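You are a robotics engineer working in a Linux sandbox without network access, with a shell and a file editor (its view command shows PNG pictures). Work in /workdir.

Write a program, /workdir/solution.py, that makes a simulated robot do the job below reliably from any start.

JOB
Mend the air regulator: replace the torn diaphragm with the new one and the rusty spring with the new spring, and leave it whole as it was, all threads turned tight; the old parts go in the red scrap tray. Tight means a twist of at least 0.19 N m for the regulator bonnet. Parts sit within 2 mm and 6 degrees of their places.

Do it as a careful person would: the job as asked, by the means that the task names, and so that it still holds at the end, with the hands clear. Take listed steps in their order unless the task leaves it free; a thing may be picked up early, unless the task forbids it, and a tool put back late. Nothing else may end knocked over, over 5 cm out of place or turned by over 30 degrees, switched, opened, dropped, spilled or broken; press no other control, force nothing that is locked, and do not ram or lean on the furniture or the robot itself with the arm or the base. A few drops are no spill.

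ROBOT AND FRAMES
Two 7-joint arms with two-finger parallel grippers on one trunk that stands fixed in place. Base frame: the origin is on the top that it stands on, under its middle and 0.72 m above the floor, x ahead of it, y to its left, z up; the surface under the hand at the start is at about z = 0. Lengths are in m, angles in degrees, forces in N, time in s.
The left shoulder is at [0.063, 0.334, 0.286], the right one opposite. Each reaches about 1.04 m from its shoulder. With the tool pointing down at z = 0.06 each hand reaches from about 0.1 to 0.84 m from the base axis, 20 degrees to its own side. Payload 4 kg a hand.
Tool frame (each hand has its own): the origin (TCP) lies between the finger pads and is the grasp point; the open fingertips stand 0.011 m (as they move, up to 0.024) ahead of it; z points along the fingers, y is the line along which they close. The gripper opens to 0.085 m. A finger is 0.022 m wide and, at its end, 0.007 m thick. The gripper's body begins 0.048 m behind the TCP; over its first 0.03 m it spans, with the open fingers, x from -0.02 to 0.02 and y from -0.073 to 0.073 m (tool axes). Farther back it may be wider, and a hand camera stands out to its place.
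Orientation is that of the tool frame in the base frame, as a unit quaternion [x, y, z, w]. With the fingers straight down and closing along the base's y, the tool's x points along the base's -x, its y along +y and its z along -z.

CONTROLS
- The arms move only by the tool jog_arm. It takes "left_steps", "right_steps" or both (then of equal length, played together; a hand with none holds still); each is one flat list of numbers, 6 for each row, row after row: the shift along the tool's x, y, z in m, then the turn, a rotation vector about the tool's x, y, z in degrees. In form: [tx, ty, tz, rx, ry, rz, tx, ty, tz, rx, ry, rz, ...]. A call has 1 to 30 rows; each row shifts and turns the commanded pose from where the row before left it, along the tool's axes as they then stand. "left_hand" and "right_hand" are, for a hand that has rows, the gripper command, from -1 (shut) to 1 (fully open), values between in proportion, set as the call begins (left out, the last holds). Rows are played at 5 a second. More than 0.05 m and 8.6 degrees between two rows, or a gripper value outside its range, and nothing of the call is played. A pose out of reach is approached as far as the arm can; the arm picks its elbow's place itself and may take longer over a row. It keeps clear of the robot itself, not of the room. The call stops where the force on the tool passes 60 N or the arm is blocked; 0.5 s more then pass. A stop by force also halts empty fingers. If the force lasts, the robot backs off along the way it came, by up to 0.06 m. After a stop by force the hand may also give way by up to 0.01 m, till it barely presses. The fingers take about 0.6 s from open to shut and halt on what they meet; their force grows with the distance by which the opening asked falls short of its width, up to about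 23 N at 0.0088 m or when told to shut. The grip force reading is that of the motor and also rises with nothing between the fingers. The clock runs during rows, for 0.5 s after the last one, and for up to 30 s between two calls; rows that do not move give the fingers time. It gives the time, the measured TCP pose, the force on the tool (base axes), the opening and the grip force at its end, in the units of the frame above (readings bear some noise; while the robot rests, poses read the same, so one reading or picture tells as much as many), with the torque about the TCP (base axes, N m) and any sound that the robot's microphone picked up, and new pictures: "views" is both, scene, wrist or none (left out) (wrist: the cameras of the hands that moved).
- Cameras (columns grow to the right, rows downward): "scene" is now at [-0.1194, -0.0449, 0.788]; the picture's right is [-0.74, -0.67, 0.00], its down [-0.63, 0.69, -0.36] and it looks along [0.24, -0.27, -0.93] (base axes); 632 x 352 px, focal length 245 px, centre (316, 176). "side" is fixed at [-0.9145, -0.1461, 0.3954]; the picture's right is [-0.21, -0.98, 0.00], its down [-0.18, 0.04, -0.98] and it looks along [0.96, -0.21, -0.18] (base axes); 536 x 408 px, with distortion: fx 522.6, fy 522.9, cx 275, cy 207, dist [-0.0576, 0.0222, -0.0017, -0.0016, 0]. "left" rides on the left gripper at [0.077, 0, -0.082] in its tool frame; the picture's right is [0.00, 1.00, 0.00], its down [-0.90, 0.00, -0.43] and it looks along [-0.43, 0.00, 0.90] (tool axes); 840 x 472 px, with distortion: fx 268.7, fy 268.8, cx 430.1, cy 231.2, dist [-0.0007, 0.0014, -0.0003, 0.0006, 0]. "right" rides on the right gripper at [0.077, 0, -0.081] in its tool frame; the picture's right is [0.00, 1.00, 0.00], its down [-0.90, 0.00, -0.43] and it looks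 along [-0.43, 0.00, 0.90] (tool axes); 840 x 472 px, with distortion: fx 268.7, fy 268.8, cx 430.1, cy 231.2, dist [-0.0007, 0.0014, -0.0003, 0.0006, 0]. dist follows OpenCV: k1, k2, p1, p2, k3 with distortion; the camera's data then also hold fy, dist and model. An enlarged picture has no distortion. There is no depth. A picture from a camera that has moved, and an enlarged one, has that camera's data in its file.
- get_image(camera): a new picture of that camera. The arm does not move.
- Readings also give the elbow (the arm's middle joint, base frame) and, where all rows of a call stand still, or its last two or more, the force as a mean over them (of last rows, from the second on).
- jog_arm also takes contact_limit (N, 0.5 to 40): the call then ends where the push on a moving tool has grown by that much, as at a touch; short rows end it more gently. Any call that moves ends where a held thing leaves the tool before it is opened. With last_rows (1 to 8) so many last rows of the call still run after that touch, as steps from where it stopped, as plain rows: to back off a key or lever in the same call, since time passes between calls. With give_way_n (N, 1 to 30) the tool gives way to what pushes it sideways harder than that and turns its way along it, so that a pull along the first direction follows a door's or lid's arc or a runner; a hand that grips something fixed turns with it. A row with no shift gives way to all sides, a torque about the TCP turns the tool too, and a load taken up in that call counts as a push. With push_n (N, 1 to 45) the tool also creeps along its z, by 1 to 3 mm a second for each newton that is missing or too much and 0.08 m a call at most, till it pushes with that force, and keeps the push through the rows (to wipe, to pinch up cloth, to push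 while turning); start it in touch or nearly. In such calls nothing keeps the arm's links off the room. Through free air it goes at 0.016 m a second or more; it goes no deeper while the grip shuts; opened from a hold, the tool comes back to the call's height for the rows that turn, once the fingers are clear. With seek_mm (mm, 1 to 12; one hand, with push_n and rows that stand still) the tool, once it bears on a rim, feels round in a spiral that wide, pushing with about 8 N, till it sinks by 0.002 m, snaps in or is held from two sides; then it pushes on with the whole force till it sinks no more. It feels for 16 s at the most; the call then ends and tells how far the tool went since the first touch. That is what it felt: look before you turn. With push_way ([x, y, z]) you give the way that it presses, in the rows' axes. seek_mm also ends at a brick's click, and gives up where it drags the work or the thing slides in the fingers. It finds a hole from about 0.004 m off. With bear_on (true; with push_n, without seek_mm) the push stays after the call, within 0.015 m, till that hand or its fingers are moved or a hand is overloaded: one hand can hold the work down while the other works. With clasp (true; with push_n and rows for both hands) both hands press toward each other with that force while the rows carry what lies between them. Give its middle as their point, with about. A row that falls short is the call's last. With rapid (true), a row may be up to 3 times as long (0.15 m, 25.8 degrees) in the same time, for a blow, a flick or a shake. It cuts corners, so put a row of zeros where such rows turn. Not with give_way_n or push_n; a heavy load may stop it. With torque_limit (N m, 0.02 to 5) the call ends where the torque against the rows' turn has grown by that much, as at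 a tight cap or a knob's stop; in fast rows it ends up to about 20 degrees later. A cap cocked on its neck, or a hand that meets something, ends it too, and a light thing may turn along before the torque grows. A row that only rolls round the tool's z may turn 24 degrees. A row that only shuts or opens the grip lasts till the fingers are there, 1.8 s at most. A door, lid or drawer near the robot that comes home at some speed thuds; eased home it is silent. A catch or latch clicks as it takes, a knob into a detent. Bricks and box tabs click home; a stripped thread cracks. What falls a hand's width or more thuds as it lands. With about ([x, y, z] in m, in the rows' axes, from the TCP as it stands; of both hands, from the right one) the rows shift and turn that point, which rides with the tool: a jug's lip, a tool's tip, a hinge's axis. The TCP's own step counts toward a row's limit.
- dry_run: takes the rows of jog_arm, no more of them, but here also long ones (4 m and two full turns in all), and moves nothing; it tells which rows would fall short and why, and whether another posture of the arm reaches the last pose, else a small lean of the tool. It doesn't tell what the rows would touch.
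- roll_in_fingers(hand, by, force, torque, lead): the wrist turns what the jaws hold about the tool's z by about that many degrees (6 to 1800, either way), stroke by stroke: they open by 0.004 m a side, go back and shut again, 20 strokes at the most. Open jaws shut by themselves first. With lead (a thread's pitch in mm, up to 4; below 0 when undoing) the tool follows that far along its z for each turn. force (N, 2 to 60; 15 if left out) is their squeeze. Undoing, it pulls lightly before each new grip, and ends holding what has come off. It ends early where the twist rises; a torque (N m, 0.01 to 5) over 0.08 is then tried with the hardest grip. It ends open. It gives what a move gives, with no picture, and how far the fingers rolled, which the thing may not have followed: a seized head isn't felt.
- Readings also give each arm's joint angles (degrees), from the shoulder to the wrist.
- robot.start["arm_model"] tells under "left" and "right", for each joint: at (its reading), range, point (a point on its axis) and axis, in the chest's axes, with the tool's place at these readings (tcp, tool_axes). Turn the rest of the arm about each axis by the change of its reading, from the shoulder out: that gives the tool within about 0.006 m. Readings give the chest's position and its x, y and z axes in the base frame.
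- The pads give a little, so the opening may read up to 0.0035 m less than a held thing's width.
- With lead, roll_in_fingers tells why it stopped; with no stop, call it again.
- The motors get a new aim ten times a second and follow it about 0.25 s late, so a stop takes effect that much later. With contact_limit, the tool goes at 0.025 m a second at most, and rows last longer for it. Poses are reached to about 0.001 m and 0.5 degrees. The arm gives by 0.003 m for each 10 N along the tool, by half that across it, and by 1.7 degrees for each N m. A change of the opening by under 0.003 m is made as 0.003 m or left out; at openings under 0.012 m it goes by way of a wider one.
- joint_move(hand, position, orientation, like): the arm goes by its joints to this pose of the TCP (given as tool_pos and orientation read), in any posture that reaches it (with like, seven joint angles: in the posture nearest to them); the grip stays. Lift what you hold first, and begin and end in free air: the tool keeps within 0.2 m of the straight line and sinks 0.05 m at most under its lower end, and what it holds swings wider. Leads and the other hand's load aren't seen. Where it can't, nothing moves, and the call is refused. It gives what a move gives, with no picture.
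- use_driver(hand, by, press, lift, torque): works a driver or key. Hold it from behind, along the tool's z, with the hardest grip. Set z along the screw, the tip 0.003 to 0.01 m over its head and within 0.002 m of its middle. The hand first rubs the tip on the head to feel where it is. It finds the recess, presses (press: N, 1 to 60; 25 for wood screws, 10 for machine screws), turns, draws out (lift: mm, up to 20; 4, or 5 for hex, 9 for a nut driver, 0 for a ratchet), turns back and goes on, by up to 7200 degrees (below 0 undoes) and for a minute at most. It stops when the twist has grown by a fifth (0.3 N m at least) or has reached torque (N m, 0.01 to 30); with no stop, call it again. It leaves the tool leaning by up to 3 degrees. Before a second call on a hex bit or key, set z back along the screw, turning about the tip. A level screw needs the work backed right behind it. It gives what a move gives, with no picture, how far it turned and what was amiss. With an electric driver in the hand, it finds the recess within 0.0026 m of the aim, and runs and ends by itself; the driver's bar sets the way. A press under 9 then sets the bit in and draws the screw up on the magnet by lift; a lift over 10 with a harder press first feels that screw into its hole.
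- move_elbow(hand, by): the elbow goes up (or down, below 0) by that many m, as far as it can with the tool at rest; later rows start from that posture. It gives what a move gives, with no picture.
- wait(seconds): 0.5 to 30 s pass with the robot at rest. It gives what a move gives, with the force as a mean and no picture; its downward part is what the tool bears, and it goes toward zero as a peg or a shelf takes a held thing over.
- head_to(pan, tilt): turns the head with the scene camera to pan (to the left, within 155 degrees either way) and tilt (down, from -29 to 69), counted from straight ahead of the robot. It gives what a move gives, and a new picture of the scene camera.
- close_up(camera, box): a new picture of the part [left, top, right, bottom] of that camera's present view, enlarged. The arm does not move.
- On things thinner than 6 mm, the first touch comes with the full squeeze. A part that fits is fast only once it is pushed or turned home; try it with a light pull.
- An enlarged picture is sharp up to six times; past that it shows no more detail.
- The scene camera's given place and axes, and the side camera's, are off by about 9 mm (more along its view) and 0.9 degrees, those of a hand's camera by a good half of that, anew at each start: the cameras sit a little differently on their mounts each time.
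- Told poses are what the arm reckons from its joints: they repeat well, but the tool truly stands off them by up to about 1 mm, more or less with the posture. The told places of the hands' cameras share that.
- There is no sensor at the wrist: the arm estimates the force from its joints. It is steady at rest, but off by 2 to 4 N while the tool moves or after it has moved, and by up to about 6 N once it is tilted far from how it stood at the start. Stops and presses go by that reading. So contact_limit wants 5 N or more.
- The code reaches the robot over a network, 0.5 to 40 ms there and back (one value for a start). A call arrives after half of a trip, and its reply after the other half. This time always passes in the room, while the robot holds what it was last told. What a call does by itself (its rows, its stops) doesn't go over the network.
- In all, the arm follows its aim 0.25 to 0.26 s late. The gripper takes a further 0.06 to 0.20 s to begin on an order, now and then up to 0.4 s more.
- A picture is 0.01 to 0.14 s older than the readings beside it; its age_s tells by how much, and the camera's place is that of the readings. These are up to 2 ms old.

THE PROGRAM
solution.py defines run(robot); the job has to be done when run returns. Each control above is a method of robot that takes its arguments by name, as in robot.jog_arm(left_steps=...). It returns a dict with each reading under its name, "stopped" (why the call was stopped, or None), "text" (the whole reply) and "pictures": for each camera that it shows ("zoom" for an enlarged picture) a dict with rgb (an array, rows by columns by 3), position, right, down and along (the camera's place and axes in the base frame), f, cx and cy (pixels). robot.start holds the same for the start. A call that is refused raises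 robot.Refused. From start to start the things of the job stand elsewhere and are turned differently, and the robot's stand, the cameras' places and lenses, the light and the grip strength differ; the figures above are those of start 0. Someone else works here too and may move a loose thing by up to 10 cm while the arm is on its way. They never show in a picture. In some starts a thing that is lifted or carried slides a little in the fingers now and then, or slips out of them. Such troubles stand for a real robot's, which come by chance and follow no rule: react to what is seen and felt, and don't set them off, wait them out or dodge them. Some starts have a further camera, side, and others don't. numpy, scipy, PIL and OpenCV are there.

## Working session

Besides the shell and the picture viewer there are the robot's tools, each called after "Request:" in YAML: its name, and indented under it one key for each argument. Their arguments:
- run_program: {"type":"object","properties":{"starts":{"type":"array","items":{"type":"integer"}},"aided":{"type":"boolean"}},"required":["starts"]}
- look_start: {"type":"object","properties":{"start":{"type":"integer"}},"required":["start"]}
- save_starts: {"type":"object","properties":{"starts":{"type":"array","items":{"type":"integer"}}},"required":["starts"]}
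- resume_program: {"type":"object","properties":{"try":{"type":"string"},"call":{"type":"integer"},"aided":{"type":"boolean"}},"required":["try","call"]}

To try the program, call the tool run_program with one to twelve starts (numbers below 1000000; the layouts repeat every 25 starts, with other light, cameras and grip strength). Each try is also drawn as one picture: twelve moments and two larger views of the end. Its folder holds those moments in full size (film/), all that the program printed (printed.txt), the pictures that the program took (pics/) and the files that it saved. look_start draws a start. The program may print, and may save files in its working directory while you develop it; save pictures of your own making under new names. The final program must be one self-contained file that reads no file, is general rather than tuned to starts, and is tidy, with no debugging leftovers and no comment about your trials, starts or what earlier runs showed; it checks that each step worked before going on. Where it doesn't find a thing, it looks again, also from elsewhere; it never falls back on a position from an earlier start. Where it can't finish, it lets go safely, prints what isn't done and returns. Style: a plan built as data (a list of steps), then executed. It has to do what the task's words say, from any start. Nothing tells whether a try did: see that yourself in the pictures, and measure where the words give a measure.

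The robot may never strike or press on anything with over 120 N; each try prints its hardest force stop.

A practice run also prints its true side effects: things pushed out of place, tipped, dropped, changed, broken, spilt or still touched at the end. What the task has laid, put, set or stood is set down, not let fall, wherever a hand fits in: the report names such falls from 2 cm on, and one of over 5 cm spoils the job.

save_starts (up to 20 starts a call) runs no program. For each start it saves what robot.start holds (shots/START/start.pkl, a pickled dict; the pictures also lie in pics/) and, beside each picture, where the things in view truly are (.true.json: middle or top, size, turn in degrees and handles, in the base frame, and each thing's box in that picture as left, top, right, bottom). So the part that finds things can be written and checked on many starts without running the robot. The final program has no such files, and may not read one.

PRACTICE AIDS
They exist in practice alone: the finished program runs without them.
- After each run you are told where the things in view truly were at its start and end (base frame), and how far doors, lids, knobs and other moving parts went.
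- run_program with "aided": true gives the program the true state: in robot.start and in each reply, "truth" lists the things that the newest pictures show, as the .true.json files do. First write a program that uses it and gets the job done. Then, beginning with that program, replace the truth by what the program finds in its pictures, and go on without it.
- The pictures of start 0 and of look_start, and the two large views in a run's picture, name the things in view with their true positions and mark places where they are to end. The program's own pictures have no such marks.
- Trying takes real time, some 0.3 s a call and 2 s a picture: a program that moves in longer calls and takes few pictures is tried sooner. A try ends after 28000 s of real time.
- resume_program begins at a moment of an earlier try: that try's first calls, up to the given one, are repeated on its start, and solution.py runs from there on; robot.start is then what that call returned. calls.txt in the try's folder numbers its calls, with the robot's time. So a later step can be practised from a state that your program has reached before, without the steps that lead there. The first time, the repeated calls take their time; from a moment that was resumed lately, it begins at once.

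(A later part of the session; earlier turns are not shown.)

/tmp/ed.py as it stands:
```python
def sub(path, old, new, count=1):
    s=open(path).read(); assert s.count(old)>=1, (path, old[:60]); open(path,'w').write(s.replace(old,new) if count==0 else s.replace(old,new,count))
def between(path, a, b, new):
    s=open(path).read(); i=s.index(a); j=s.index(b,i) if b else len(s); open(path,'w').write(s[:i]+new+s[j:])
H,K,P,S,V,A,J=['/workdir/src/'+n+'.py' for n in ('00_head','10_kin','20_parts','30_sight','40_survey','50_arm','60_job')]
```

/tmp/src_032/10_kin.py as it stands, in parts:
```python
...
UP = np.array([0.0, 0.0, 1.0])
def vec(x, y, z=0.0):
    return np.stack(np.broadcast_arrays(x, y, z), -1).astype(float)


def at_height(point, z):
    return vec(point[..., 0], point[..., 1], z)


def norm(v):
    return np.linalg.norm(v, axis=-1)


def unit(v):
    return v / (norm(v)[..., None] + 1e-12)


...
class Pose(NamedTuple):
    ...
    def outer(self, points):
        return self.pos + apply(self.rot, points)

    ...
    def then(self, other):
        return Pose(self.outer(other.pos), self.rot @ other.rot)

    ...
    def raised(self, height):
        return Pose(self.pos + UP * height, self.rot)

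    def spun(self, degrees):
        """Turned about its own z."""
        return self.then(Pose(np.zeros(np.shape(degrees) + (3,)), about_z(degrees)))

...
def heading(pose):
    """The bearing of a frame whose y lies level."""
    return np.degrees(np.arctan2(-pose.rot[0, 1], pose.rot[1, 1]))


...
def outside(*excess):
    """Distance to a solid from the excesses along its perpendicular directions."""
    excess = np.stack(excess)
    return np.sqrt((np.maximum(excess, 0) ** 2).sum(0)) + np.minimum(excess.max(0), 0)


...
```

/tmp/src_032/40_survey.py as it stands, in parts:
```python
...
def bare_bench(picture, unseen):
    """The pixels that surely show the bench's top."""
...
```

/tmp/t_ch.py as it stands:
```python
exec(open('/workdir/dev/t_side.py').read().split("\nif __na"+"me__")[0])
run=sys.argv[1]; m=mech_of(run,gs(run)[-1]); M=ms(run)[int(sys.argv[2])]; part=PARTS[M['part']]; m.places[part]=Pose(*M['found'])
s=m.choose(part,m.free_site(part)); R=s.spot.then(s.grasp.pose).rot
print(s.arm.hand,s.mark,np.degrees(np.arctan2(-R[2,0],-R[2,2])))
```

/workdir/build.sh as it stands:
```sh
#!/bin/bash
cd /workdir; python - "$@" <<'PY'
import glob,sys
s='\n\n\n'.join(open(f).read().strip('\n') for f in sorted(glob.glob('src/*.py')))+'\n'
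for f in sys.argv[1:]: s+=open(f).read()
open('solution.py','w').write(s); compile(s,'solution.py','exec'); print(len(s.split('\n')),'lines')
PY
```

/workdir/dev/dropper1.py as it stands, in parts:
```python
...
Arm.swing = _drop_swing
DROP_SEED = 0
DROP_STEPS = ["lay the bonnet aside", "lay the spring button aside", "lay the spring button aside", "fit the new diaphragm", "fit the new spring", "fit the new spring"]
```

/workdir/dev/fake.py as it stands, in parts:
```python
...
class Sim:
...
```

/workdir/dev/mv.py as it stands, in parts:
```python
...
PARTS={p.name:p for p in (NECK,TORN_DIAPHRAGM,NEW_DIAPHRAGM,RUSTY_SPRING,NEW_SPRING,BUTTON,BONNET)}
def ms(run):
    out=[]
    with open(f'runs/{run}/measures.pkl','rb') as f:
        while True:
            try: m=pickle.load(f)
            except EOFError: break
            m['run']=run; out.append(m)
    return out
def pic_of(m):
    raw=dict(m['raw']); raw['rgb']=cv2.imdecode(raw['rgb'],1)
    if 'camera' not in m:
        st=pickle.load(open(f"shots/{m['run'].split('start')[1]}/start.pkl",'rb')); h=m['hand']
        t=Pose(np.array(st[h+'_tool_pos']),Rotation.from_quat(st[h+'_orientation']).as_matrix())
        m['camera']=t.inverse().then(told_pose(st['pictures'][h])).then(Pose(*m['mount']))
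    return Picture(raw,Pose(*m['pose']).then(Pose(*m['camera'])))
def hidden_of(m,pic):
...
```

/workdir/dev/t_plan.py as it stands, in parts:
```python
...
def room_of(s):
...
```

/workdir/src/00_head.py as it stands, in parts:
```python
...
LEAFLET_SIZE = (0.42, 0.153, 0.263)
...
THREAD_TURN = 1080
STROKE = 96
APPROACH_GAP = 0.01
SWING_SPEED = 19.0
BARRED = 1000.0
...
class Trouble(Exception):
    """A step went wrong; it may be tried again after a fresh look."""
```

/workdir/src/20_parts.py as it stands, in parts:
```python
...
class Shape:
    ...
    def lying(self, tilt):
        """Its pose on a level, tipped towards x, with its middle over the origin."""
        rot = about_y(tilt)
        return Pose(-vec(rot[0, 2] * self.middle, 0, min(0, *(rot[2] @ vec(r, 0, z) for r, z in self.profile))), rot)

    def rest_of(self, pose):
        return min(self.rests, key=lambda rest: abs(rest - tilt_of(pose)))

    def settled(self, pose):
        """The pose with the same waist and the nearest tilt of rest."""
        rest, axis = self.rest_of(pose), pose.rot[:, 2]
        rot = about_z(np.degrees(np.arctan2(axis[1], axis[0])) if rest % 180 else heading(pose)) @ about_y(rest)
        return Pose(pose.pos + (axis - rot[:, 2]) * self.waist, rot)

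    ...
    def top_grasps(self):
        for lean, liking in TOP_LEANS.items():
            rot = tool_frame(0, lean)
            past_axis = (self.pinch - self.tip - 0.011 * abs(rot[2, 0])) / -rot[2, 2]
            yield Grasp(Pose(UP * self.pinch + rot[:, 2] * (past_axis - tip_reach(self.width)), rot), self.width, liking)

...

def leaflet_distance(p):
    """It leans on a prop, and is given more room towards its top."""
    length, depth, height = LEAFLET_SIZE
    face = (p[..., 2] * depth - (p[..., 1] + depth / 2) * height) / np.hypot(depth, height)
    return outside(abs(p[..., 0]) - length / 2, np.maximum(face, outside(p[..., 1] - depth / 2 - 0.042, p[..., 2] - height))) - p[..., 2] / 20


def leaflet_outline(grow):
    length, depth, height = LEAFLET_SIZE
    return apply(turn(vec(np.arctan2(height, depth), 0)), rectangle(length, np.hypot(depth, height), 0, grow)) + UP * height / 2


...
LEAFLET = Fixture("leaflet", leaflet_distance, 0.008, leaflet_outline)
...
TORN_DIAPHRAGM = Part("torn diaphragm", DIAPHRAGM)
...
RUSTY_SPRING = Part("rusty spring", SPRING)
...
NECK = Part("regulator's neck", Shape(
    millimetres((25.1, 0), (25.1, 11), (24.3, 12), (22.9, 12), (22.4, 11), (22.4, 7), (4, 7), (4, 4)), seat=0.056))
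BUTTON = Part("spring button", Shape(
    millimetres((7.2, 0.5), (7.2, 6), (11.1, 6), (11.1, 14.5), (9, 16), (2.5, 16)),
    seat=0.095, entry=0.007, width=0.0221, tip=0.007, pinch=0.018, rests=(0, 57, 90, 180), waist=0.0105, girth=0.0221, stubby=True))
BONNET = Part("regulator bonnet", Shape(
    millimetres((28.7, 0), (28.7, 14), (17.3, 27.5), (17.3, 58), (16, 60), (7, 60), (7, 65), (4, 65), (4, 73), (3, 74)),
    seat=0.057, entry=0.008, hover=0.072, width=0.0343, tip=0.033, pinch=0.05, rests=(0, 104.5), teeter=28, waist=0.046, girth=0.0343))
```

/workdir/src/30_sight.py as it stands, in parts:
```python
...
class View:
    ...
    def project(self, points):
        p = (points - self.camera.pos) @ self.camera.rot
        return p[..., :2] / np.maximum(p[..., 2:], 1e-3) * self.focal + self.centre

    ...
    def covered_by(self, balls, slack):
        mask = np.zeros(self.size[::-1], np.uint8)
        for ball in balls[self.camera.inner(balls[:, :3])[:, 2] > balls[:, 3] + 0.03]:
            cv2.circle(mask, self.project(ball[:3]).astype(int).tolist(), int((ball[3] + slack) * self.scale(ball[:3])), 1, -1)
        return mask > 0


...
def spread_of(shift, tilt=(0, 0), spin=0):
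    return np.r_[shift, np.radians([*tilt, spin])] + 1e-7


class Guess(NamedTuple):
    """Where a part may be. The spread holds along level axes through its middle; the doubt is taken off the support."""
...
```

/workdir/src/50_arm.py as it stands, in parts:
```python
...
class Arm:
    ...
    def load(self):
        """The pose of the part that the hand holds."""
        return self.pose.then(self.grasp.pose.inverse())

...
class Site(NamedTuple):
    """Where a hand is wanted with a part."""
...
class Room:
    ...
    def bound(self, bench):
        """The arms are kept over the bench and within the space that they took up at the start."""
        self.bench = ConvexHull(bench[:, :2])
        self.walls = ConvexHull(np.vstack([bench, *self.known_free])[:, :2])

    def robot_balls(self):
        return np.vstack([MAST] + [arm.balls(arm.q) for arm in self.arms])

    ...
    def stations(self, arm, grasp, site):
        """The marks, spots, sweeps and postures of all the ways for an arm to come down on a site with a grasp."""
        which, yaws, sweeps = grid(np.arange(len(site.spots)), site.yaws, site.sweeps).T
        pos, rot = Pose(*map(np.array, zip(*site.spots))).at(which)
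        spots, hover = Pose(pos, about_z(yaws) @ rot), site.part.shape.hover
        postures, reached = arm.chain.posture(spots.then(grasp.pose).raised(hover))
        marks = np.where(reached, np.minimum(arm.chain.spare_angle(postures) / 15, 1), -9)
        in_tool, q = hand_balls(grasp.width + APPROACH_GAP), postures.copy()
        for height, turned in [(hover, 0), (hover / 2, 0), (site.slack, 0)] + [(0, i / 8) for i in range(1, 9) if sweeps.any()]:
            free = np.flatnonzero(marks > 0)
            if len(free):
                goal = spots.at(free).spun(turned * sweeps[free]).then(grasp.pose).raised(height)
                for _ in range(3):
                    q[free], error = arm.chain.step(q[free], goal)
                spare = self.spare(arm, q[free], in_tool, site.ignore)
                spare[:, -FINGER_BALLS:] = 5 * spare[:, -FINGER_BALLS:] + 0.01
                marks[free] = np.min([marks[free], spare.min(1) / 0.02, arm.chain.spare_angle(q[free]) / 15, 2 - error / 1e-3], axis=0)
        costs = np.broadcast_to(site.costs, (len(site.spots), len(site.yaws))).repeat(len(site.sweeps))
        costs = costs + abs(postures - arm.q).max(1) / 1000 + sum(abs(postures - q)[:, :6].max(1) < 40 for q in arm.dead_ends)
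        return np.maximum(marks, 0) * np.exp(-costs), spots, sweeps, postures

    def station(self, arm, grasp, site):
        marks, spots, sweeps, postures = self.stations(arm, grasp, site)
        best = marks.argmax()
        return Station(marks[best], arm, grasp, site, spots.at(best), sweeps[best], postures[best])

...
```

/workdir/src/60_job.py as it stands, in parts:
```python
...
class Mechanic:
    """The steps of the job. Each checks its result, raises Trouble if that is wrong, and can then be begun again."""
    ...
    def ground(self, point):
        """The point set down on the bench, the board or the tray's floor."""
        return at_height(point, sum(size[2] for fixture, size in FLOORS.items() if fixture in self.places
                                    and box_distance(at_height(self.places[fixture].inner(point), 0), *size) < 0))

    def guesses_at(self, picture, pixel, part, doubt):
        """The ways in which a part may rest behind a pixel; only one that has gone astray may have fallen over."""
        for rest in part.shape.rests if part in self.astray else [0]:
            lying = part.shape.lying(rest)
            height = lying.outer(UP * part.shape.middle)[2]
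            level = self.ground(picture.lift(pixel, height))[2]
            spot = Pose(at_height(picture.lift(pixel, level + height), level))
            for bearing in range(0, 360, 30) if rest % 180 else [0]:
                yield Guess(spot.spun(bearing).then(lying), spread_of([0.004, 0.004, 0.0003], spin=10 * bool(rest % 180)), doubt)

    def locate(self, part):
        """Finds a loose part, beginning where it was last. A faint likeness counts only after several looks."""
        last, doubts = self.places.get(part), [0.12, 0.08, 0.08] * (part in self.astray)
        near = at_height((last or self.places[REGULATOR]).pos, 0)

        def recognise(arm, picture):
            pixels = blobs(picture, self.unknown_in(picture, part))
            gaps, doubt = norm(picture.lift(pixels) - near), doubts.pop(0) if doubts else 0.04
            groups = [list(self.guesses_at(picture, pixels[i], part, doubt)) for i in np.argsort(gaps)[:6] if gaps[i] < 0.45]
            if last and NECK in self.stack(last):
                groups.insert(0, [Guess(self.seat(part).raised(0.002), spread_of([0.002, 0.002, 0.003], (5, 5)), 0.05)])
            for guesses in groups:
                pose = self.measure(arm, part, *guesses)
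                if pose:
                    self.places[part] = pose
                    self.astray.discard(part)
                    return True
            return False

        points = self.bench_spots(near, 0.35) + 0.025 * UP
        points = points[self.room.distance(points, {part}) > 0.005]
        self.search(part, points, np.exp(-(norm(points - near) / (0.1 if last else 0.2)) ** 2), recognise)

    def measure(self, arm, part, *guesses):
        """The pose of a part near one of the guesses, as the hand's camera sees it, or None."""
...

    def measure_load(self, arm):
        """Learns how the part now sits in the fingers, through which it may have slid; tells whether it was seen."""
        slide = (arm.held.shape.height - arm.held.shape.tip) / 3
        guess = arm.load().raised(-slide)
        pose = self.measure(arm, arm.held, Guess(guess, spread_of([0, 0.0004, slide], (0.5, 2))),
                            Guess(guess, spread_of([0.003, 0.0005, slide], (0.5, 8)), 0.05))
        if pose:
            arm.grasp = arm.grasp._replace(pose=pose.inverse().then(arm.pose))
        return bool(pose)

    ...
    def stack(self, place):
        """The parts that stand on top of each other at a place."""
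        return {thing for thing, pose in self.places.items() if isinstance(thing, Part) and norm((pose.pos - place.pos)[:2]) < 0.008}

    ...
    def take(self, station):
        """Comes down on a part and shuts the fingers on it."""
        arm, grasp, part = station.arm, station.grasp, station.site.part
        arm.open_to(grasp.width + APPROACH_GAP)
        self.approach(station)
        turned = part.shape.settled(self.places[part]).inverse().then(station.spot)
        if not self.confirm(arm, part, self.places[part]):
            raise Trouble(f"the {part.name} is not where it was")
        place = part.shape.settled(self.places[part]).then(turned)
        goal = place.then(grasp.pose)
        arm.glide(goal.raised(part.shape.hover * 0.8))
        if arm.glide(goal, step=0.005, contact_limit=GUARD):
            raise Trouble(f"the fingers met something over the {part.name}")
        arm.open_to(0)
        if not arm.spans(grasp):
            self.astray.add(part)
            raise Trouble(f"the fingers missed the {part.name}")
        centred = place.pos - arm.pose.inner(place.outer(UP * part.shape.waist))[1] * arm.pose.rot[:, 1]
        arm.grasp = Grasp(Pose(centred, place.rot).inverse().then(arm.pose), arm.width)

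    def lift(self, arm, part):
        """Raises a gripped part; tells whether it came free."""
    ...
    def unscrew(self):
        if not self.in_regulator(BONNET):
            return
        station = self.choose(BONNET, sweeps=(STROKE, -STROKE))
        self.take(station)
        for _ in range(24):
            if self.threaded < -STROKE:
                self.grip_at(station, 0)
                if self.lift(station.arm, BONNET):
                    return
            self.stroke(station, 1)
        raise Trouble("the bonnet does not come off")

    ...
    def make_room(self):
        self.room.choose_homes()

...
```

```bash
cd /workdir && cat > /tmp/t4.py <<'EOF'
exec(open('/workdir/dev/fake.py').read().split("if __na"+"me__=='__main__':\n    for n")[0])
n=17
for seed in range(6):
    sim=Sim(n); m=sim.m=Mechanic(sim); room=room_of(n); m.places.update(room.places); pic=room.pic; m.room.random=np.random.default_rng(seed)
    m.bare=pic.ground[bare_bench(pic,pic.covered_by(room.robot_balls(),0.003))]; m.room.bound(m.bare)
    for p in (NECK,TORN_DIAPHRAGM,RUSTY_SPRING,BUTTON,BONNET): m.places[p]=room.axis.raised(p.shape.seat)
    m.make_room(); site=Site(BONNET,[m.places[BONNET]],m.stack(m.places[BONNET]),sweeps=(STROKE,-STROKE))
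    print([a.home.round().tolist() for a in m.arms],[[round(float(m.room.station(a,g,site).mark),2) for g in BONNET.shape.top_grasps()] for a in m.arms])
print({k.name:v.pos.round(3) for k,v in m.places.items()}, heading(m.places[LEAFLET]))
L=m.places.pop(LEAFLET); print([[round(float(m.room.station(a,g,site).mark),2) for g in BONNET.shape.top_grasps()] for a in m.arms]); m.places[LEAFLET]=L
site=site._replace(sweeps=(60,-60)); print([[round(float(m.room.station(a,g,site).mark),2) for g in BONNET.shape.top_grasps()] for a in m.arms])
EOF
python /tmp/t4.py; grep -E "^  M[0-9]+ spring button|AFTER spring b|Done|DROP" runs/033_start2/printed.txt | sed 's/moved.*truth=//; s/{.*}//' | cut -c1-170 | sed -n '9,26p'
```

```text
[[48.0, -29.0, 0.0, 105.0, 5.0, 102.0, 111.0], [18.0, 28.0, 0.0, 54.0, -11.0, 85.0, -141.0]] [[0.0, 0.0, 0.0, 0.0, 0.0, 0.0, 0.0, 0.0], [0.0, 0.0, 0.0, 0.0, 0.0, 0.0, 0.0, 0.0]]
[[40.0, -33.0, 0.0, 101.0, 5.0, 110.0, 107.0], [10.0, 24.0, 0.0, 56.0, -9.0, 87.0, -147.0]] [[0.0, 0.0, 0.0, 0.0, 0.0, 0.0, 0.0, 0.0], [0.0, 0.0, 0.0, 0.0, 0.0, 0.0, 0.0, 0.0]]
[[37.0, -29.0, 0.0, 109.0, 7.0, 101.0, 88.0], [19.0, 26.0, 0.0, 53.0, -9.0, 81.0, -156.0]] [[0.0, 0.0, 0.0, 0.0, 0.0, 0.0, 0.0, 0.0], [0.0, 0.0, 0.0, 0.0, 0.0, 0.0, 0.0, 0.0]]
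[[48.0, -31.0, 0.0, 117.0, 14.0, 80.0, 133.0], [17.0, 34.0, 0.0, 70.0, -2.0, 70.0, -162.0]] [[0.0, 0.0, 0.0, 0.0, 0.0, 0.0, 0.0, 0.0], [0.0, 0.0, 0.0, 0.0, 0.0, 0.0, 0.0, 0.0]]
[[18.0, -26.0, 0.0, 102.0, -10.0, 108.0, 113.0], [13.0, 23.0, 0.0, 78.0, -17.0, 68.0, -121.0]] [[0.0, 0.0, 0.0, 0.0, 0.0, 0.0, 0.0, 0.0], [0.0, 0.0, 0.0, 0.0, 0.0, 0.0, 0.0, 0.0]]
[[19.0, -25.0, 0.0, 106.0, 3.0, 94.0, 143.0], [21.0, 29.0, 0.0, 57.0, 15.0, 95.0, -97.0]] [[0.0, 0.0, 0.0, 0.0, 0.0, 0.0, 0.0, 0.0], [0.0, 0.0, 0.0, 0.0, 0.0, 0.0, 0.0, 0.0]]
{'red scrap tray': array([ 0.225, -0.369,  0.   ]), 'regulator': array([ 0.021, -0.142,  0.   ]), 'new diaphragm': array([ 0.163, -0.209,  0.   ]), 'new spring': array([ 0.003, -0.259,  0.   ]), 'leaflet': array([0.213, 0.071, 0.   ]), "regulator's neck": array([ 0.025, -0.138,  0.056]), 'torn diaphragm': array([ 0.025, -0.138,  0.063]), 'rusty spring': array([ 0.025, -0.138,  0.067]), 'spring button': array([ 0.025, -0.138,  0.095]), 'regulator bonnet': array([ 0.025, -0.138,  0.057])} -32.834656975490326
[[0.93, 0.83, 0.56, 0.0, 0.0, 0.93, 0.94, 0.8], [0.0, 0.0, 0.0, 0.0, 0.0, 0.0, 0.0, 0.0]]
[[0.0, 0.01, 0.0, 0.0, 0.0, 0.01, 0.0, 0.0], [0.0, 0.03, 0.0, 0.17, 0.0, 0.0, 0.0, 0.0]]
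Done: lay the bonnet aside.
  M10 spring button sup=0.51 ok  pos=[ 0.0954 -0.2086  0.095 ] tilt=0.0 [0.095, -0.209, 0.103] z[0.095, 0.111] yaw-45.0 tilt0 @203 cpu=0.3
  M11 spring button HELD sup=0.53 ok  pos=[ 0.0948 -0.2087  0.1452] tilt=0.4 [0.095, -0.208, 0.153] z[0.145, 0.161] yaw-45.0 tilt0 @213 cpu=0.5
  M12 spring button HELD sup=0.46 ok  pos=[0.1737 0.1107 0.0496] tilt=0.1 [0.174, 0.11, 0.058] z[0.05, 0.066] yaw175.0 tilt0 @223 cpu=0.5
  M13 spring button sup=0.48 ok  pos=[0.1739 0.1108 0.0001] tilt=0.0 [0.174, 0.11, 0.008] z[0.0, 0.016] yaw175.0 tilt0 @232 cpu=0.3
Done: lay the spring button aside.
Done: scrap the rusty spring.
Done: scrap the torn diaphragm.
Done: fit the new diaphragm.
  DROP new spring from [ 0.1499 -0.1872  0.1113]
  AFTER spring button [0.174, 0.11, 0.008] z[0.0, 0.016] yaw175.0 tilt0 @385
Done: fit the new spring.
  M50 spring button sup=0.04 NO  pos=[0.1754 0.1109 0.0001] tilt=0.0 [0.12, 0.167, 0.008] z[0.0, 0.016] yaw177.0 tilt0 @753 cpu=0.3
  AFTER spring button [0.12, 0.167, 0.008] z[0.0, 0.016] yaw177.0 tilt0 @753
  M51 spring button sup=0.24 ok  pos=[0.1204 0.1692 0.0161] tilt=180.0 [0.12, 0.167, 0.008] z[0.0, 0.016] yaw177.0 tilt0 @762 cpu=6.0
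  M52 spring button sup=0.35 ok  pos=[0.1208 0.1664 0.0168] tilt=180.0 [0.12, 0.167, 0.008] z[0.0, 0.016] yaw177.0 tilt0 @796 cpu=0.2
  M53 spring button HELD sup=0.22 ok  pos=[0.119  0.1716 0.0642] tilt=156.6 [0.12, 0.167, 0.057] z[0.049, 0.065] yaw179.0 tilt0 @804 cpu=0.6
  M54 spring button HELD sup=0.30 ok  pos=[0.1866 0.1514 0.0609] tilt=89.2 [0.195, 0.154, 0.063] z[0.048, 0.078] yaw-85.0 tilt67 @813 cpu=0.6
```

```bash
cd /workdir && grep -E "^  M5[12] |GLANCE" runs/033_start2/printed.txt | tail -5 | cut -c1-200; python dev/mv.py 033_start2:51,52,13 033_start7:33,12 033_start1:10
```

```text
  GLANCE right from [ 0.1352 -0.1895  0.3312]
  GLANCE left from [0.1698 0.0569 0.4318]
  M51 spring button sup=0.24 ok {0: 0.13, 57: 0.14, 90: 0.2, 180: 0.24} pos=[0.1204 0.1692 0.0161] tilt=180.0 moved=[0.7 0.9 0.1] err=[0.4 2.2 0.1] truth=[0.12, 0.167, 0.008] z[0.0, 0.016] yaw177.0 ti
  M52 spring button sup=0.35 ok  pos=[0.1208 0.1664 0.0168] tilt=180.0 moved=[ 0.4 -2.8  0.7] err=[ 0.8 -0.6  0.8] truth=[0.12, 0.167, 0.008] z[0.0, 0.016] yaw177.0 tilt0 @796 cpu=0.2
  GLANCE right from [0.2024 0.0867 0.3675]
```

View /tmp/m.png

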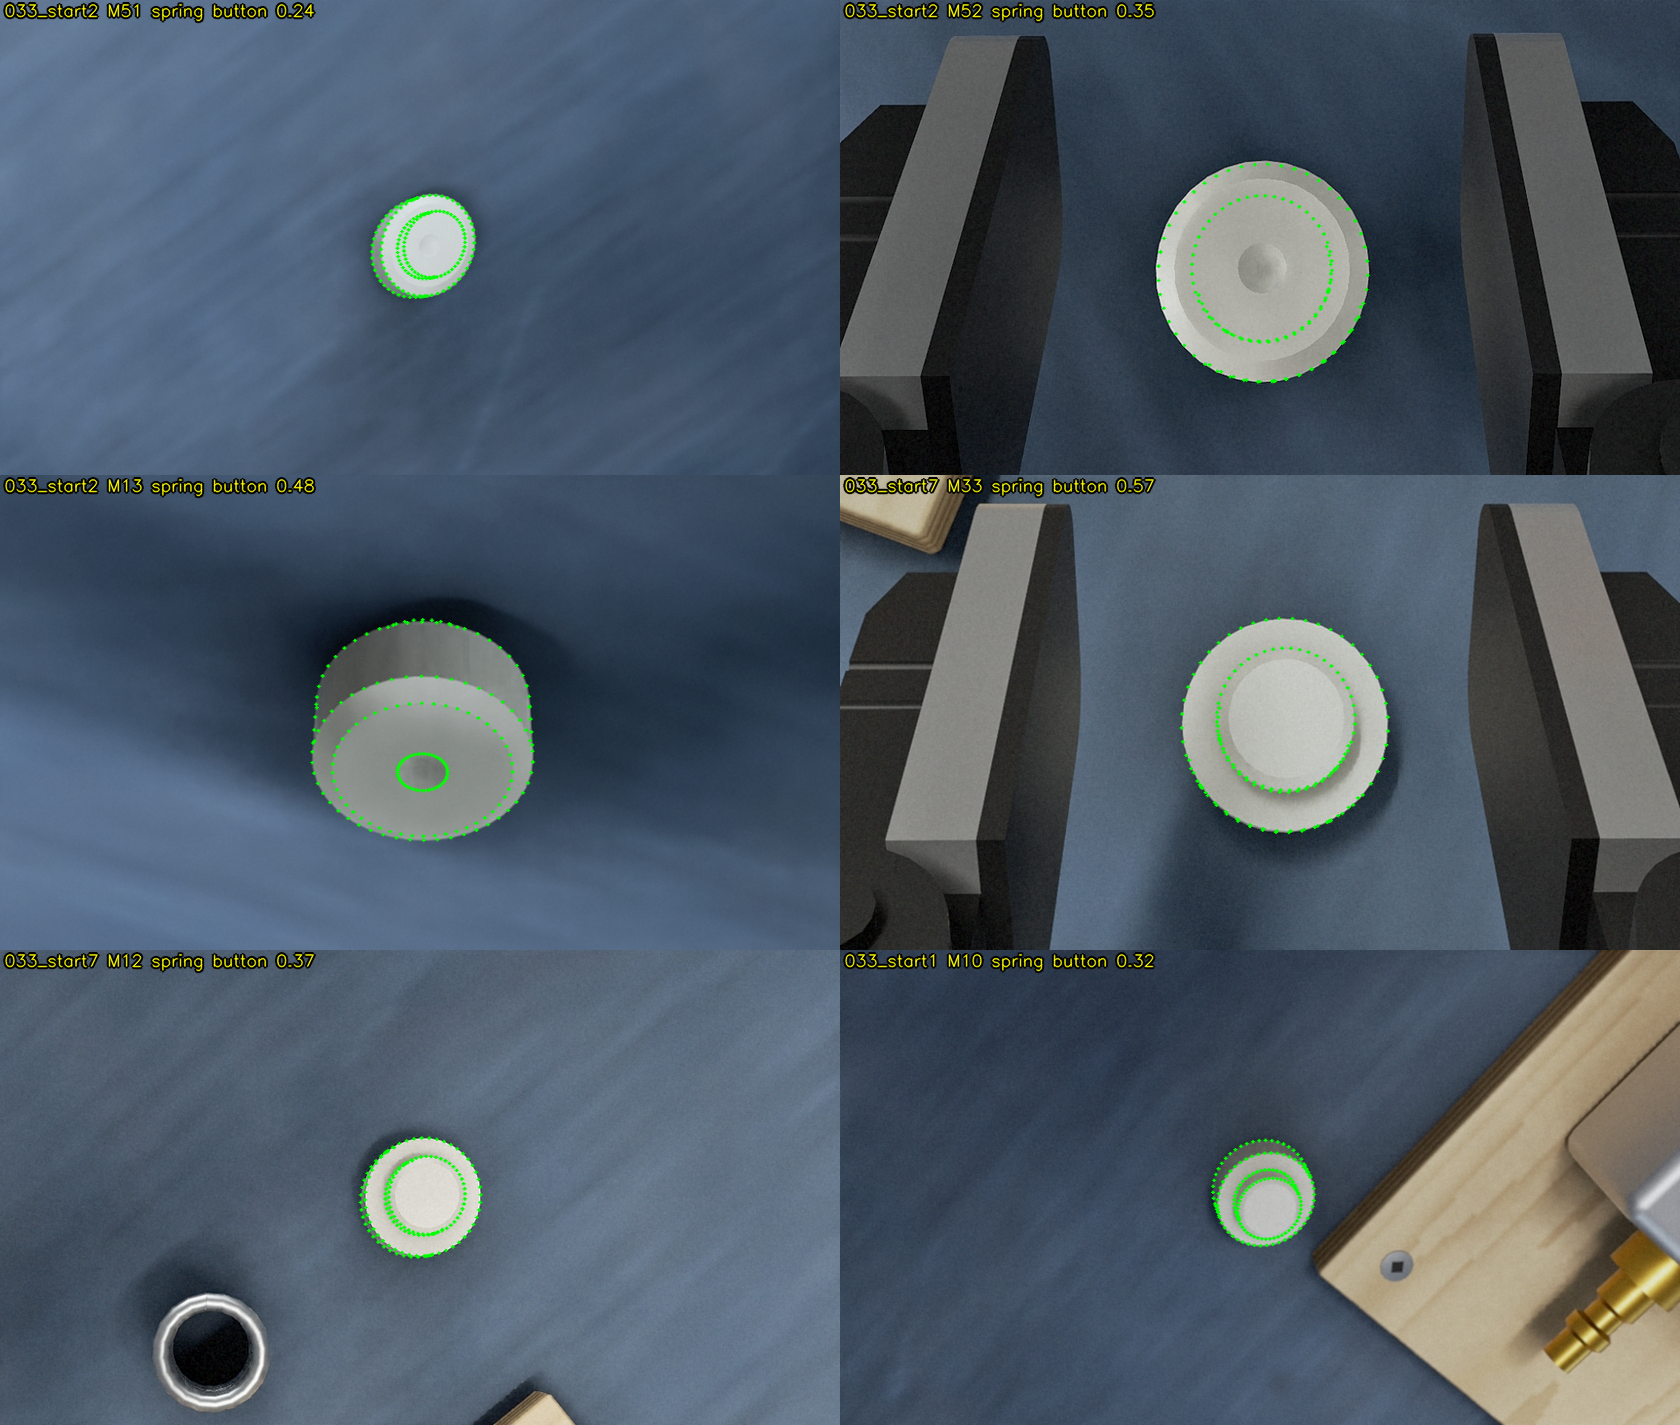

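```bash
cd /workdir && cat > dev/t_rest.py <<'EOF'
# supports of every way of resting, on logged pictures of loose parts with known truth
exec(open('/workdir/dev/mv.py').read().split("\nif __na"+"me__")[0])
import dataclasses
def cases(key,runs):
    for run in runs:
        try: M=ms(run)
        except Exception: continue
        for m in M:
            t=m['truth'].get(m['part'])
            if key not in m['part'] or m['held']==m['part'] or not t or t['t']<m['t']-.5: continue
            c=np.array(t.get('centre') or t['top'])
            if t['foot_top_z'][0]>0.006 or c[2]<0 or norm((m['found'][0]-c)[:2])>0.05: continue
            yield m,t,c
def evaluate(args):
    m,t,c=args; pic=pic_of(m); part=PARTS[m['part']]; shape=part.shape; hid=hidden_of(m,pic); out={}
    for rest in shape.rests:
        best=(None,-1)
        for b in range(0,360,30) if rest%180 else [0]:
            g=Guess(Pose(at_height(c,0.004*(t['foot_top_z'][0]>.003))).spun(b).then(shape.lying(rest)),spread_of([.003,.003,.0003],spin=10*bool(rest%180)))
            best=max(best,measure(pic,shape,g,hid)[:2],key=lambda f:f[1])
        out[rest]=best
    return dict(run=m['run'],n=m['n'],true=min(shape.rests,key=lambda r:abs(r-t['tilt'])),dist=norm(pic.camera.pos-c),elev=np.degrees(np.arcsin(unit(pic.camera.pos-c)[2])),fits={k:(tuple(v[0]),v[1]) for k,v in out.items()})
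if __name__=='__main__':
    from multiprocessing import Pool
    runs=sorted(os.path.basename(d) for d in glob.glob('runs/03[0-9]_start*')); C=list(cases(sys.argv[1],runs))
    C=[c for i,c in enumerate(C) if len(c[0].get('guesses',[]))>2 or c[1]['tilt']>10 or i%int(sys.argv[2])==0]
    R=Pool(2).map(evaluate,C,1); pickle.dump(R,open('/tmp/rest.pkl','wb'))
    for r in sorted(R,key=lambda r:(r['true'],r['dist'])):
        f={k:round(float(v[1]),2) for k,v in r['fits'].items()}; gap=f[r['true']]-max(v for k,v in f.items() if k!=r['true'])
        print(r['run'][:3]+r['run'][9:].rjust(3),r['n'],r['true'],f"d{r['dist']:.2f} e{r['elev']:.0f}",*f.values(),f"gap {gap:.2f}",'<<' if gap<.05 else '')
EOF
export OMP_NUM_THREADS=1 OPENBLAS_NUM_THREADS=1; time python dev/t_rest.py button 5 | column -c 200
```

```text
bash: column: command not found
Exception ignored on flushing sys.stdout:
BrokenPipeError: [Errno 32] Broken pipe

real	3m17.566s
user	6m7.901s
sys	0m17.318s
```

```bash
cd /workdir && cat > /tmp/t5.py <<'EOF'
exec(open('/workdir/dev/mv.py').read().split("\nif __na"+"me__")[0])
R=pickle.load(open('/tmp/rest.pkl','rb'))
for r in sorted(R,key=lambda r:(r['true'],r['dist'])):
    f={k:round(float(v[1]),2) for k,v in r['fits'].items()}; gap=f[r['true']]-max(v for k,v in f.items() if k!=r['true'])
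    print(r['run'][:3]+r['run'][9:].rjust(3),r['n'],r['true'],f"d{r['dist']:.2f} e{r['elev']:.0f}",*f.values(),f"gap {gap:.2f}",'<<' if gap<.05 else '')
EOF
python /tmp/t5.py | paste - - | cut -c1-150
```

```text
033 10 34 0 d0.14 e42 0.49 0.25 0.33 0.24 gap 0.16 	033  2 65 0 d0.15 e35 0.57 0.28 0.24 0.21 gap 0.29 
031 41 12 0 d0.16 e63 0.43 0.28 0.31 0.26 gap 0.12 	033  7 81 0 d0.16 e46 0.39 0.24 0.3 0.25 gap 0.09 
031 31 32 0 d0.17 e55 0.46 0.27 0.31 0.31 gap 0.15 	032 11 45 0 d0.18 e63 0.46 0.27 0.32 0.28 gap 0.14 
031 29 13 0 d0.18 e48 0.46 0.27 0.32 0.32 gap 0.14 	031 36 11 0 d0.18 e64 0.47 0.28 0.34 0.26 gap 0.13 
033 10 13 0 d0.36 e74 0.38 0.27 0.32 0.35 gap 0.03 <<	033  2 51 0 d0.44 e74 0.25 0.26 0.31 0.36 gap -0.11 <<
033  8 43 57 d0.14 e38 0.21 0.38 0.21 0.16 gap 0.17 	032 16 15 57 d0.14 e32 0.26 0.37 0.24 0.2 gap 0.11 
033  7 48 57 d0.15 e39 0.17 0.38 0.22 0.17 gap 0.16 	033  2 55 57 d0.16 e44 0.22 0.44 0.31 0.28 gap 0.13 
033  6 47 57 d0.17 e62 0.23 0.4 0.3 0.18 gap 0.10 	033  2 56 57 d0.17 e62 0.26 0.45 0.3 0.18 gap 0.15 
033  7 49 57 d0.17 e71 0.22 0.31 0.35 0.22 gap -0.04 <<	033  8 44 57 d0.17 e81 0.21 0.33 0.25 0.18 gap 0.08 
033  6 46 57 d0.17 e84 0.21 0.31 0.32 0.26 gap -0.01 <<	033  4 39 57 d0.18 e88 0.21 0.34 0.22 0.14 gap 0.12 
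031 38 16 57 d0.23 e66 0.18 0.34 0.25 0.21 gap 0.09 	033  4 11 57 d0.33 e73 0.21 0.36 0.29 0.27 gap 0.07 
033  2 61 90 d0.14 e29 0.19 0.27 0.55 0.18 gap 0.28 	032  3 16 90 d0.15 e25 0.21 0.24 0.46 0.19 gap 0.22 
033  7 40 90 d0.15 e27 0.17 0.3 0.48 0.2 gap 0.18 	033  2 59 90 d0.15 e39 0.19 0.25 0.55 0.19 gap 0.30 
033  8 39 90 d0.15 e50 0.19 0.25 0.51 0.17 gap 0.26 	033  7 44 90 d0.15 e41 0.14 0.29 0.43 0.22 gap 0.14 
033  7 41 90 d0.15 e41 0.23 0.28 0.46 0.2 gap 0.18 	033  8 36 90 d0.15 e52 0.19 0.24 0.51 0.21 gap 0.27 
032 22 14 90 d0.15 e25 0.19 0.27 0.46 0.17 gap 0.19 	033  8 40 90 d0.15 e63 0.18 0.33 0.54 0.21 gap 0.21 
032 16 12 90 d0.16 e54 0.19 0.31 0.54 0.23 gap 0.23 	033  7 45 90 d0.16 e63 0.15 0.31 0.49 0.18 gap 0.18 
033  6 43 90 d0.16 e61 0.16 0.28 0.56 0.18 gap 0.28 	033  8 35 90 d0.16 e87 0.15 0.22 0.55 0.18 gap 0.33 
033  1 35 90 d0.17 e72 0.13 0.26 0.5 0.15 gap 0.24 	033  6 42 90 d0.17 e82 0.15 0.22 0.4 0.12 gap 0.18 
032  3 44 90 d0.30 e70 0.17 0.26 0.42 0.16 gap 0.16 	033  2 60 90 d0.37 e77 0.17 0.25 0.45 0.23 gap 0.20 
032 16 11 90 d0.40 e64 0.19 0.34 0.5 0.22 gap 0.16 	033  8 32 180 d0.13 e30 0.24 0.25 0.29 0.59 gap 0.30 
033  6 39 180 d0.14 e30 0.2 0.24 0.28 0.55 gap 0.27 	033  1 31 180 d0.15 e43 0.18 0.24 0.32 0.56 gap 0.24 
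033  7 33 180 d0.18 e85 0.25 0.3 0.34 0.57 gap 0.23 	033  7 37 180 d0.18 e84 0.23 0.31 0.32 0.61 gap 0.29 
032  3 13 180 d0.18 e86 0.12 0.3 0.33 0.51 gap 0.18 	032 22 11 180 d0.19 e86 0.26 0.31 0.33 0.59 gap 0.26 
032  3 12 180 d0.29 e80 0.27 0.29 0.32 0.45 gap 0.13 	033  8 11 180 d0.30 e73 0.23 0.29 0.31 0.5 gap 0.19 
033  6 12 180 d0.30 e71 0.31 0.29 0.31 0.48 gap 0.17 	033  7 12 180 d0.32 e82 0.12 0.35 0.33 0.49 gap 0.14 
032 22 10 180 d0.36 e65 0.33 0.3 0.31 0.48 gap 0.15 	033  1 10 180 d0.39 e67 0.32 0.3 0.31 0.43 gap 0.11 
033  7 36 180 d0.39 e68 0.35 0.3 0.31 0.48 gap 0.13 	
```

```bash
cd /workdir && cat > /tmp/e6.py <<'EOF'
exec(open('/tmp/ed.py').read())
between(J,'    def guesses_at','            lying = ','''    def guesses_at(self, view, pixel, part, rests, doubt):
        """The ways in which a part may lie behind a pixel."""
        for rest in rests:
''')
sub(J,'self.ground(picture.lift(pixel, height))','self.ground(view.lift(pixel, height))')
sub(J,'at_height(picture.lift(pixel, level + height)','at_height(view.lift(pixel, level + height)')
sub(J,'''        """Finds a loose part, beginning where it was last. A faint likeness counts only after several looks."""
        last, doubts = self.places.get(part), [0.12, 0.08, 0.08] * (part in self.astray)
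''','''        """Finds a loose part near its last place. Astray, it may have fallen over, and a faint likeness counts only later."""
        last = self.places.get(part)
        rests, doubts = (part.shape.rests, [0.1, 0.08, 0.06]) if part in self.astray else ([0], [])
''')
sub(J,'pixels[i], part, doubt))','pixels[i], part, rests, doubt))')
sub(J,'''    def measure_load(self''','''    def review(self, arm, part):
        """Raises Trouble if a fallen part is seen from close by to lie otherwise than it seemed from afar."""
        view, seemed = arm.view(arm.pose), self.places[part]
        others = self.guesses_at(view, view.project(seemed.outer(UP * part.shape.middle)), part, part.shape.rests, 0.05)
        pose = self.measure(arm, part, Guess(seemed, spread_of([0.002, 0.002, 0.0005], spin=4)), *others)
        if pose and pose.rot[:, 2] @ seemed.rot[:, 2] < 0.7:
            self.places[part] = pose
            raise Trouble(f"the {part.name} lies otherwise than it seemed")

    def measure_load(self''')
sub(J,'''        turned = part.shape.settled(self''','''        if part.shape.rest_of(station.spot):
            self.review(arm, part)
        turned = part.shape.settled(self''')
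EOF
python /tmp/e6.py; cat > /tmp/t4.py <<'EOF'
exec(open('/workdir/dev/fake.py').read().split("if __na"+"me__=='__main__':\n    for n")[0])
rng=np.random.default_rng(0)
for n in range(25):
    sim=Sim(n); m=sim.m=Mechanic(sim); room=room_of(n); m.places.update(room.places); pic=room.pic
    m.bare=pic.ground[bare_bench(pic,pic.covered_by(room.robot_balls(),0.003))]; m.room.bound(m.bare)
    for p in (NECK,TORN_DIAPHRAGM,RUSTY_SPRING,BUTTON,BONNET): m.places[p]=room.axis.raised(p.shape.seat)
    m.make_room(); site=Site(BONNET,[m.places[BONNET]],m.stack(m.places[BONNET]),sweeps=(STROKE,-STROKE))
    def best(site): return max(round(float(m.room.station(a,g,site).mark),2) for a in m.arms for g in BONNET.shape.top_grasps())
    b=best(site)
    if b>.7: continue
    L=m.places[LEAFLET]; out=[]
    for sw in (96,64,48,32):
        r=[]
        for d in (0.01,0,-0.01,-0.02):
            m.places[LEAFLET]=L.then(Pose(vec(0,d))); r.append(best(site._replace(sweeps=(sw,-sw))))
        out.append(r)
    print(n,out)
EOF
python /tmp/t4.py; grep -h "CHOOSE regulator bonnet" runs/*_start17/printed.txt runs/*_start42/printed.txt | tail -6; sed -n '/^def room_of/,/^def /p' dev/t_plan.py | head -14
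```

```text
0 [[0.62, 0.62, 0.62, 0.62], [0.94, 0.94, 0.94, 0.94], [0.94, 0.94, 0.94, 0.94], [0.94, 0.94, 0.94, 0.94]]
2 [[0.63, 0.63, 0.63, 0.55], [0.94, 0.94, 0.94, 0.94], [0.94, 0.94, 0.94, 0.94], [0.94, 0.94, 0.94, 0.94]]
5 [[0.63, 0.63, 0.63, 0.63], [0.94, 0.94, 0.94, 0.94], [0.94, 0.94, 0.94, 0.94], [0.94, 0.94, 0.94, 0.94]]
6 [[0.64, 0.64, 0.64, 0.64], [0.95, 0.95, 0.95, 0.95], [0.95, 0.95, 0.95, 0.95], [0.95, 0.95, 0.95, 0.95]]
10 [[0.63, 0.63, 0.63, 0.63], [0.94, 0.94, 0.94, 0.94], [0.94, 0.94, 0.94, 0.94], [0.94, 0.94, 0.94, 0.94]]
13 [[0.63, 0.63, 0.63, 0.63], [0.96, 0.96, 0.96, 0.96], [0.96, 0.96, 0.96, 0.96], [0.96, 0.96, 0.96, 0.96]]
14 [[0.63, 0.63, 0.63, 0.63], [0.94, 0.94, 0.94, 0.94], [0.94, 0.94, 0.94, 0.94], [0.94, 0.94, 0.94, 0.94]]
15 [[0.62, 0.62, 0.62, 0.62], [0.95, 0.95, 0.95, 0.95], [0.95, 0.95, 0.95, 0.95], [0.95, 0.95, 0.95, 0.95]]
17 [[0.0, 0.0, 0.0, 0.0], [0.13, 0.13, 0.13, 0.13], [0.4, 0.4, 0.4, 0.4], [0.57, 0.57, 0.57, 0.57]]
23 [[0.63, 0.63, 0.63, 0.63], [0.95, 0.95, 0.95, 0.95], [0.95, 0.95, 0.95, 0.95], [0.95, 0.95, 0.95, 0.95]]
24 [[0.64, 0.64, 0.64, 0.64], [0.96, 0.96, 0.96, 0.96], [0.96, 0.96, 0.96, 0.96], [0.96, 0.96, 0.96, 0.96]]
  CHOOSE regulator bonnet left mark=0.43 tilt=-0
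  CHOOSE regulator bonnet left mark=0.87 lean=-0 rest=0 cpu=0.6
  CHOOSE regulator bonnet left mark=0.94 lean=10 rest=0 cpu=0.7
  CHOOSE regulator bonnet left mark=1.00 lean=10 rest=0 cpu=0.8
  CHOOSE regulator bonnet left mark=0.85 lean=10 rest=0 cpu=0.2
  CHOOSE regulator bonnet left mark=0.95 lean=-0 rest=0 cpu=0.6
def room_of(s):
    d=survey_data(s); T=truth_of(s); r=Fake(s); arms=[Arm(r,h) for h in ('left','right')]; room=Room(arms)
    pic=Picture(d['head'],told_pose(d['head'])); robot=pic.covered_by(room.robot_balls(),0.003); bare=bare_bench(pic,robot)
    room.bound(pic.ground[bare]); P=lambda n:Pose(T[n][0],about_z(T[n][1]))
    room.places={TRAY:P('scrap'),REGULATOR:P('regulator bonnet'),NEW_DIAPHRAGM:P('new diaphragm'),NEW_SPRING:P('new spring')}
    unseen=robot|~pic.area_of(pic.ground[bare])|pic.area_of(P('scrap').outer(TRAY.outline(.02)))|pic.area_of(P('regulator bonnet').outer(np.vstack([REGULATOR.outline(.02),UP*.13])))
    room.axis=Pose(room.places[REGULATOR].pos)
    room.places[REGULATOR]=room.places[REGULATOR].spun(180).then(Pose(vec(0,0.006)))
    room.pic=pic
    room.places[LEAFLET]=find_leaflet(pic,unseen)
    return room
if __name__=='__main__':
  TILTS=(-30,-15,0,15,30,40)
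  for s in map(int,sys.argv[1:]) if len(sys.argv)>1 else range(25):
```

```bash
cd /workdir && cat > /tmp/e7.py <<'EOF'
exec(open('/tmp/ed.py').read())
between(P,'def leaflet_distance','def leaflet_outline','''def leaflet_distance(p):
    """It leans back on a prop. Its place is known only roughly, so it is taken as somewhat larger."""
    length, depth, height = LEAFLET_SIZE
    face = (p[..., 2] * (depth - 0.02) - (p[..., 1] + depth / 2) * height) / np.hypot(depth - 0.02, height)
    return outside(abs(p[..., 0]) - length / 2 - 0.01, np.maximum(face, outside(p[..., 1] - depth / 2 - 0.052, p[..., 2] - height - 0.004)))


''')
sub(H,'STROKE = 96\n','STROKE = 96\nSWEEPS = (STROKE, -STROKE, 60, -60)\n')
s=open(J).read().replace('sweeps=(STROKE, -STROKE)','sweeps=SWEEPS').replace('for _ in range(24):','for _ in range(2 * THREAD_TURN // int(abs(station.sweep))):'); open(J,'w').write(s)
sub(A,'''        costs = costs + abs(postures - arm.q).max(1) / 1000 + sum(abs(postures - q)[:, :6].max(1) < 40 for q in arm.dead_ends)
''','''        costs = (costs + (abs(sweeps).max() - abs(sweeps)) / 40 + abs(postures - arm.q).max(1) / 1000
                 + sum(abs(postures - q)[:, :6].max(1) < 40 for q in arm.dead_ends))
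''')
EOF
python /tmp/e7.py; export OMP_NUM_THREADS=1 OPENBLAS_NUM_THREADS=1; (python dev/fake.py $(seq 0 12) > /tmp/f1.txt 2>&1 & python dev/fake.py $(seq 13 24) > /tmp/f2.txt 2>&1; wait); cat /tmp/f1.txt /tmp/f2.txt | grep -v "  left" | awk '/TROUBLE|Error/||$1==17||$1==0||$1==10||$1==24' | cut -c1-140; python /tmp/t_ch.py 032_start3 44 2>&1 | tail -1; sed -i 's/DROP_SEED = 0/DROP_SEED = 1/; s/^DROP_STEPS.*/DROP_STEPS = ["lay the bonnet aside", "lay the spring button aside", "fit the new diaphragm", "fit the new spring"]/' dev/dropper1.py; ./build.sh dev/logger.py dev/dropper1.py; ls runs/033_start1
```

```text
0 l40:0.62 l10:0.93 l30:0.94 r30:0.48 l-30:0.92 l10:0.96 l10:0.96 l10:0.82 l40:0.65 sim 479s swings 41 cpu 9
   TROUBLE screw the bonnet tight the bonnet does not come tight
10 l20:0.46 l10:0.98 l30:0.98 l40:0.94 l10:0.91 l10:0.96 l10:0.98 l20:0.98 l20:0.51 sim 420s swings 30 cpu 6
   TROUBLE screw the bonnet tight the bonnet does not come tight
17 l-0:0.26 r20:0.76 r30:0.93 r30:0.76 r30:0.76 r40:0.45 r20:0.96 r30:0.96 l-0:0.26 sim 452s swings 37 cpu 14
   TROUBLE screw the bonnet tight the bonnet does not come tight
24 l40:0.62 l10:0.92 l20:0.95 l30:0.94 l30:0.99 l10:0.98 l20:0.94 l20:0.98 l20:0.41 l20:0.39 sim 550s swings 29 cpu 6
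left 0.33774028493241826 -2.961600737353435e-16
1773 lines
calls.txt
film
film.png
glances.pkl
measures.pkl
pics
printed.txt
solution.py
```

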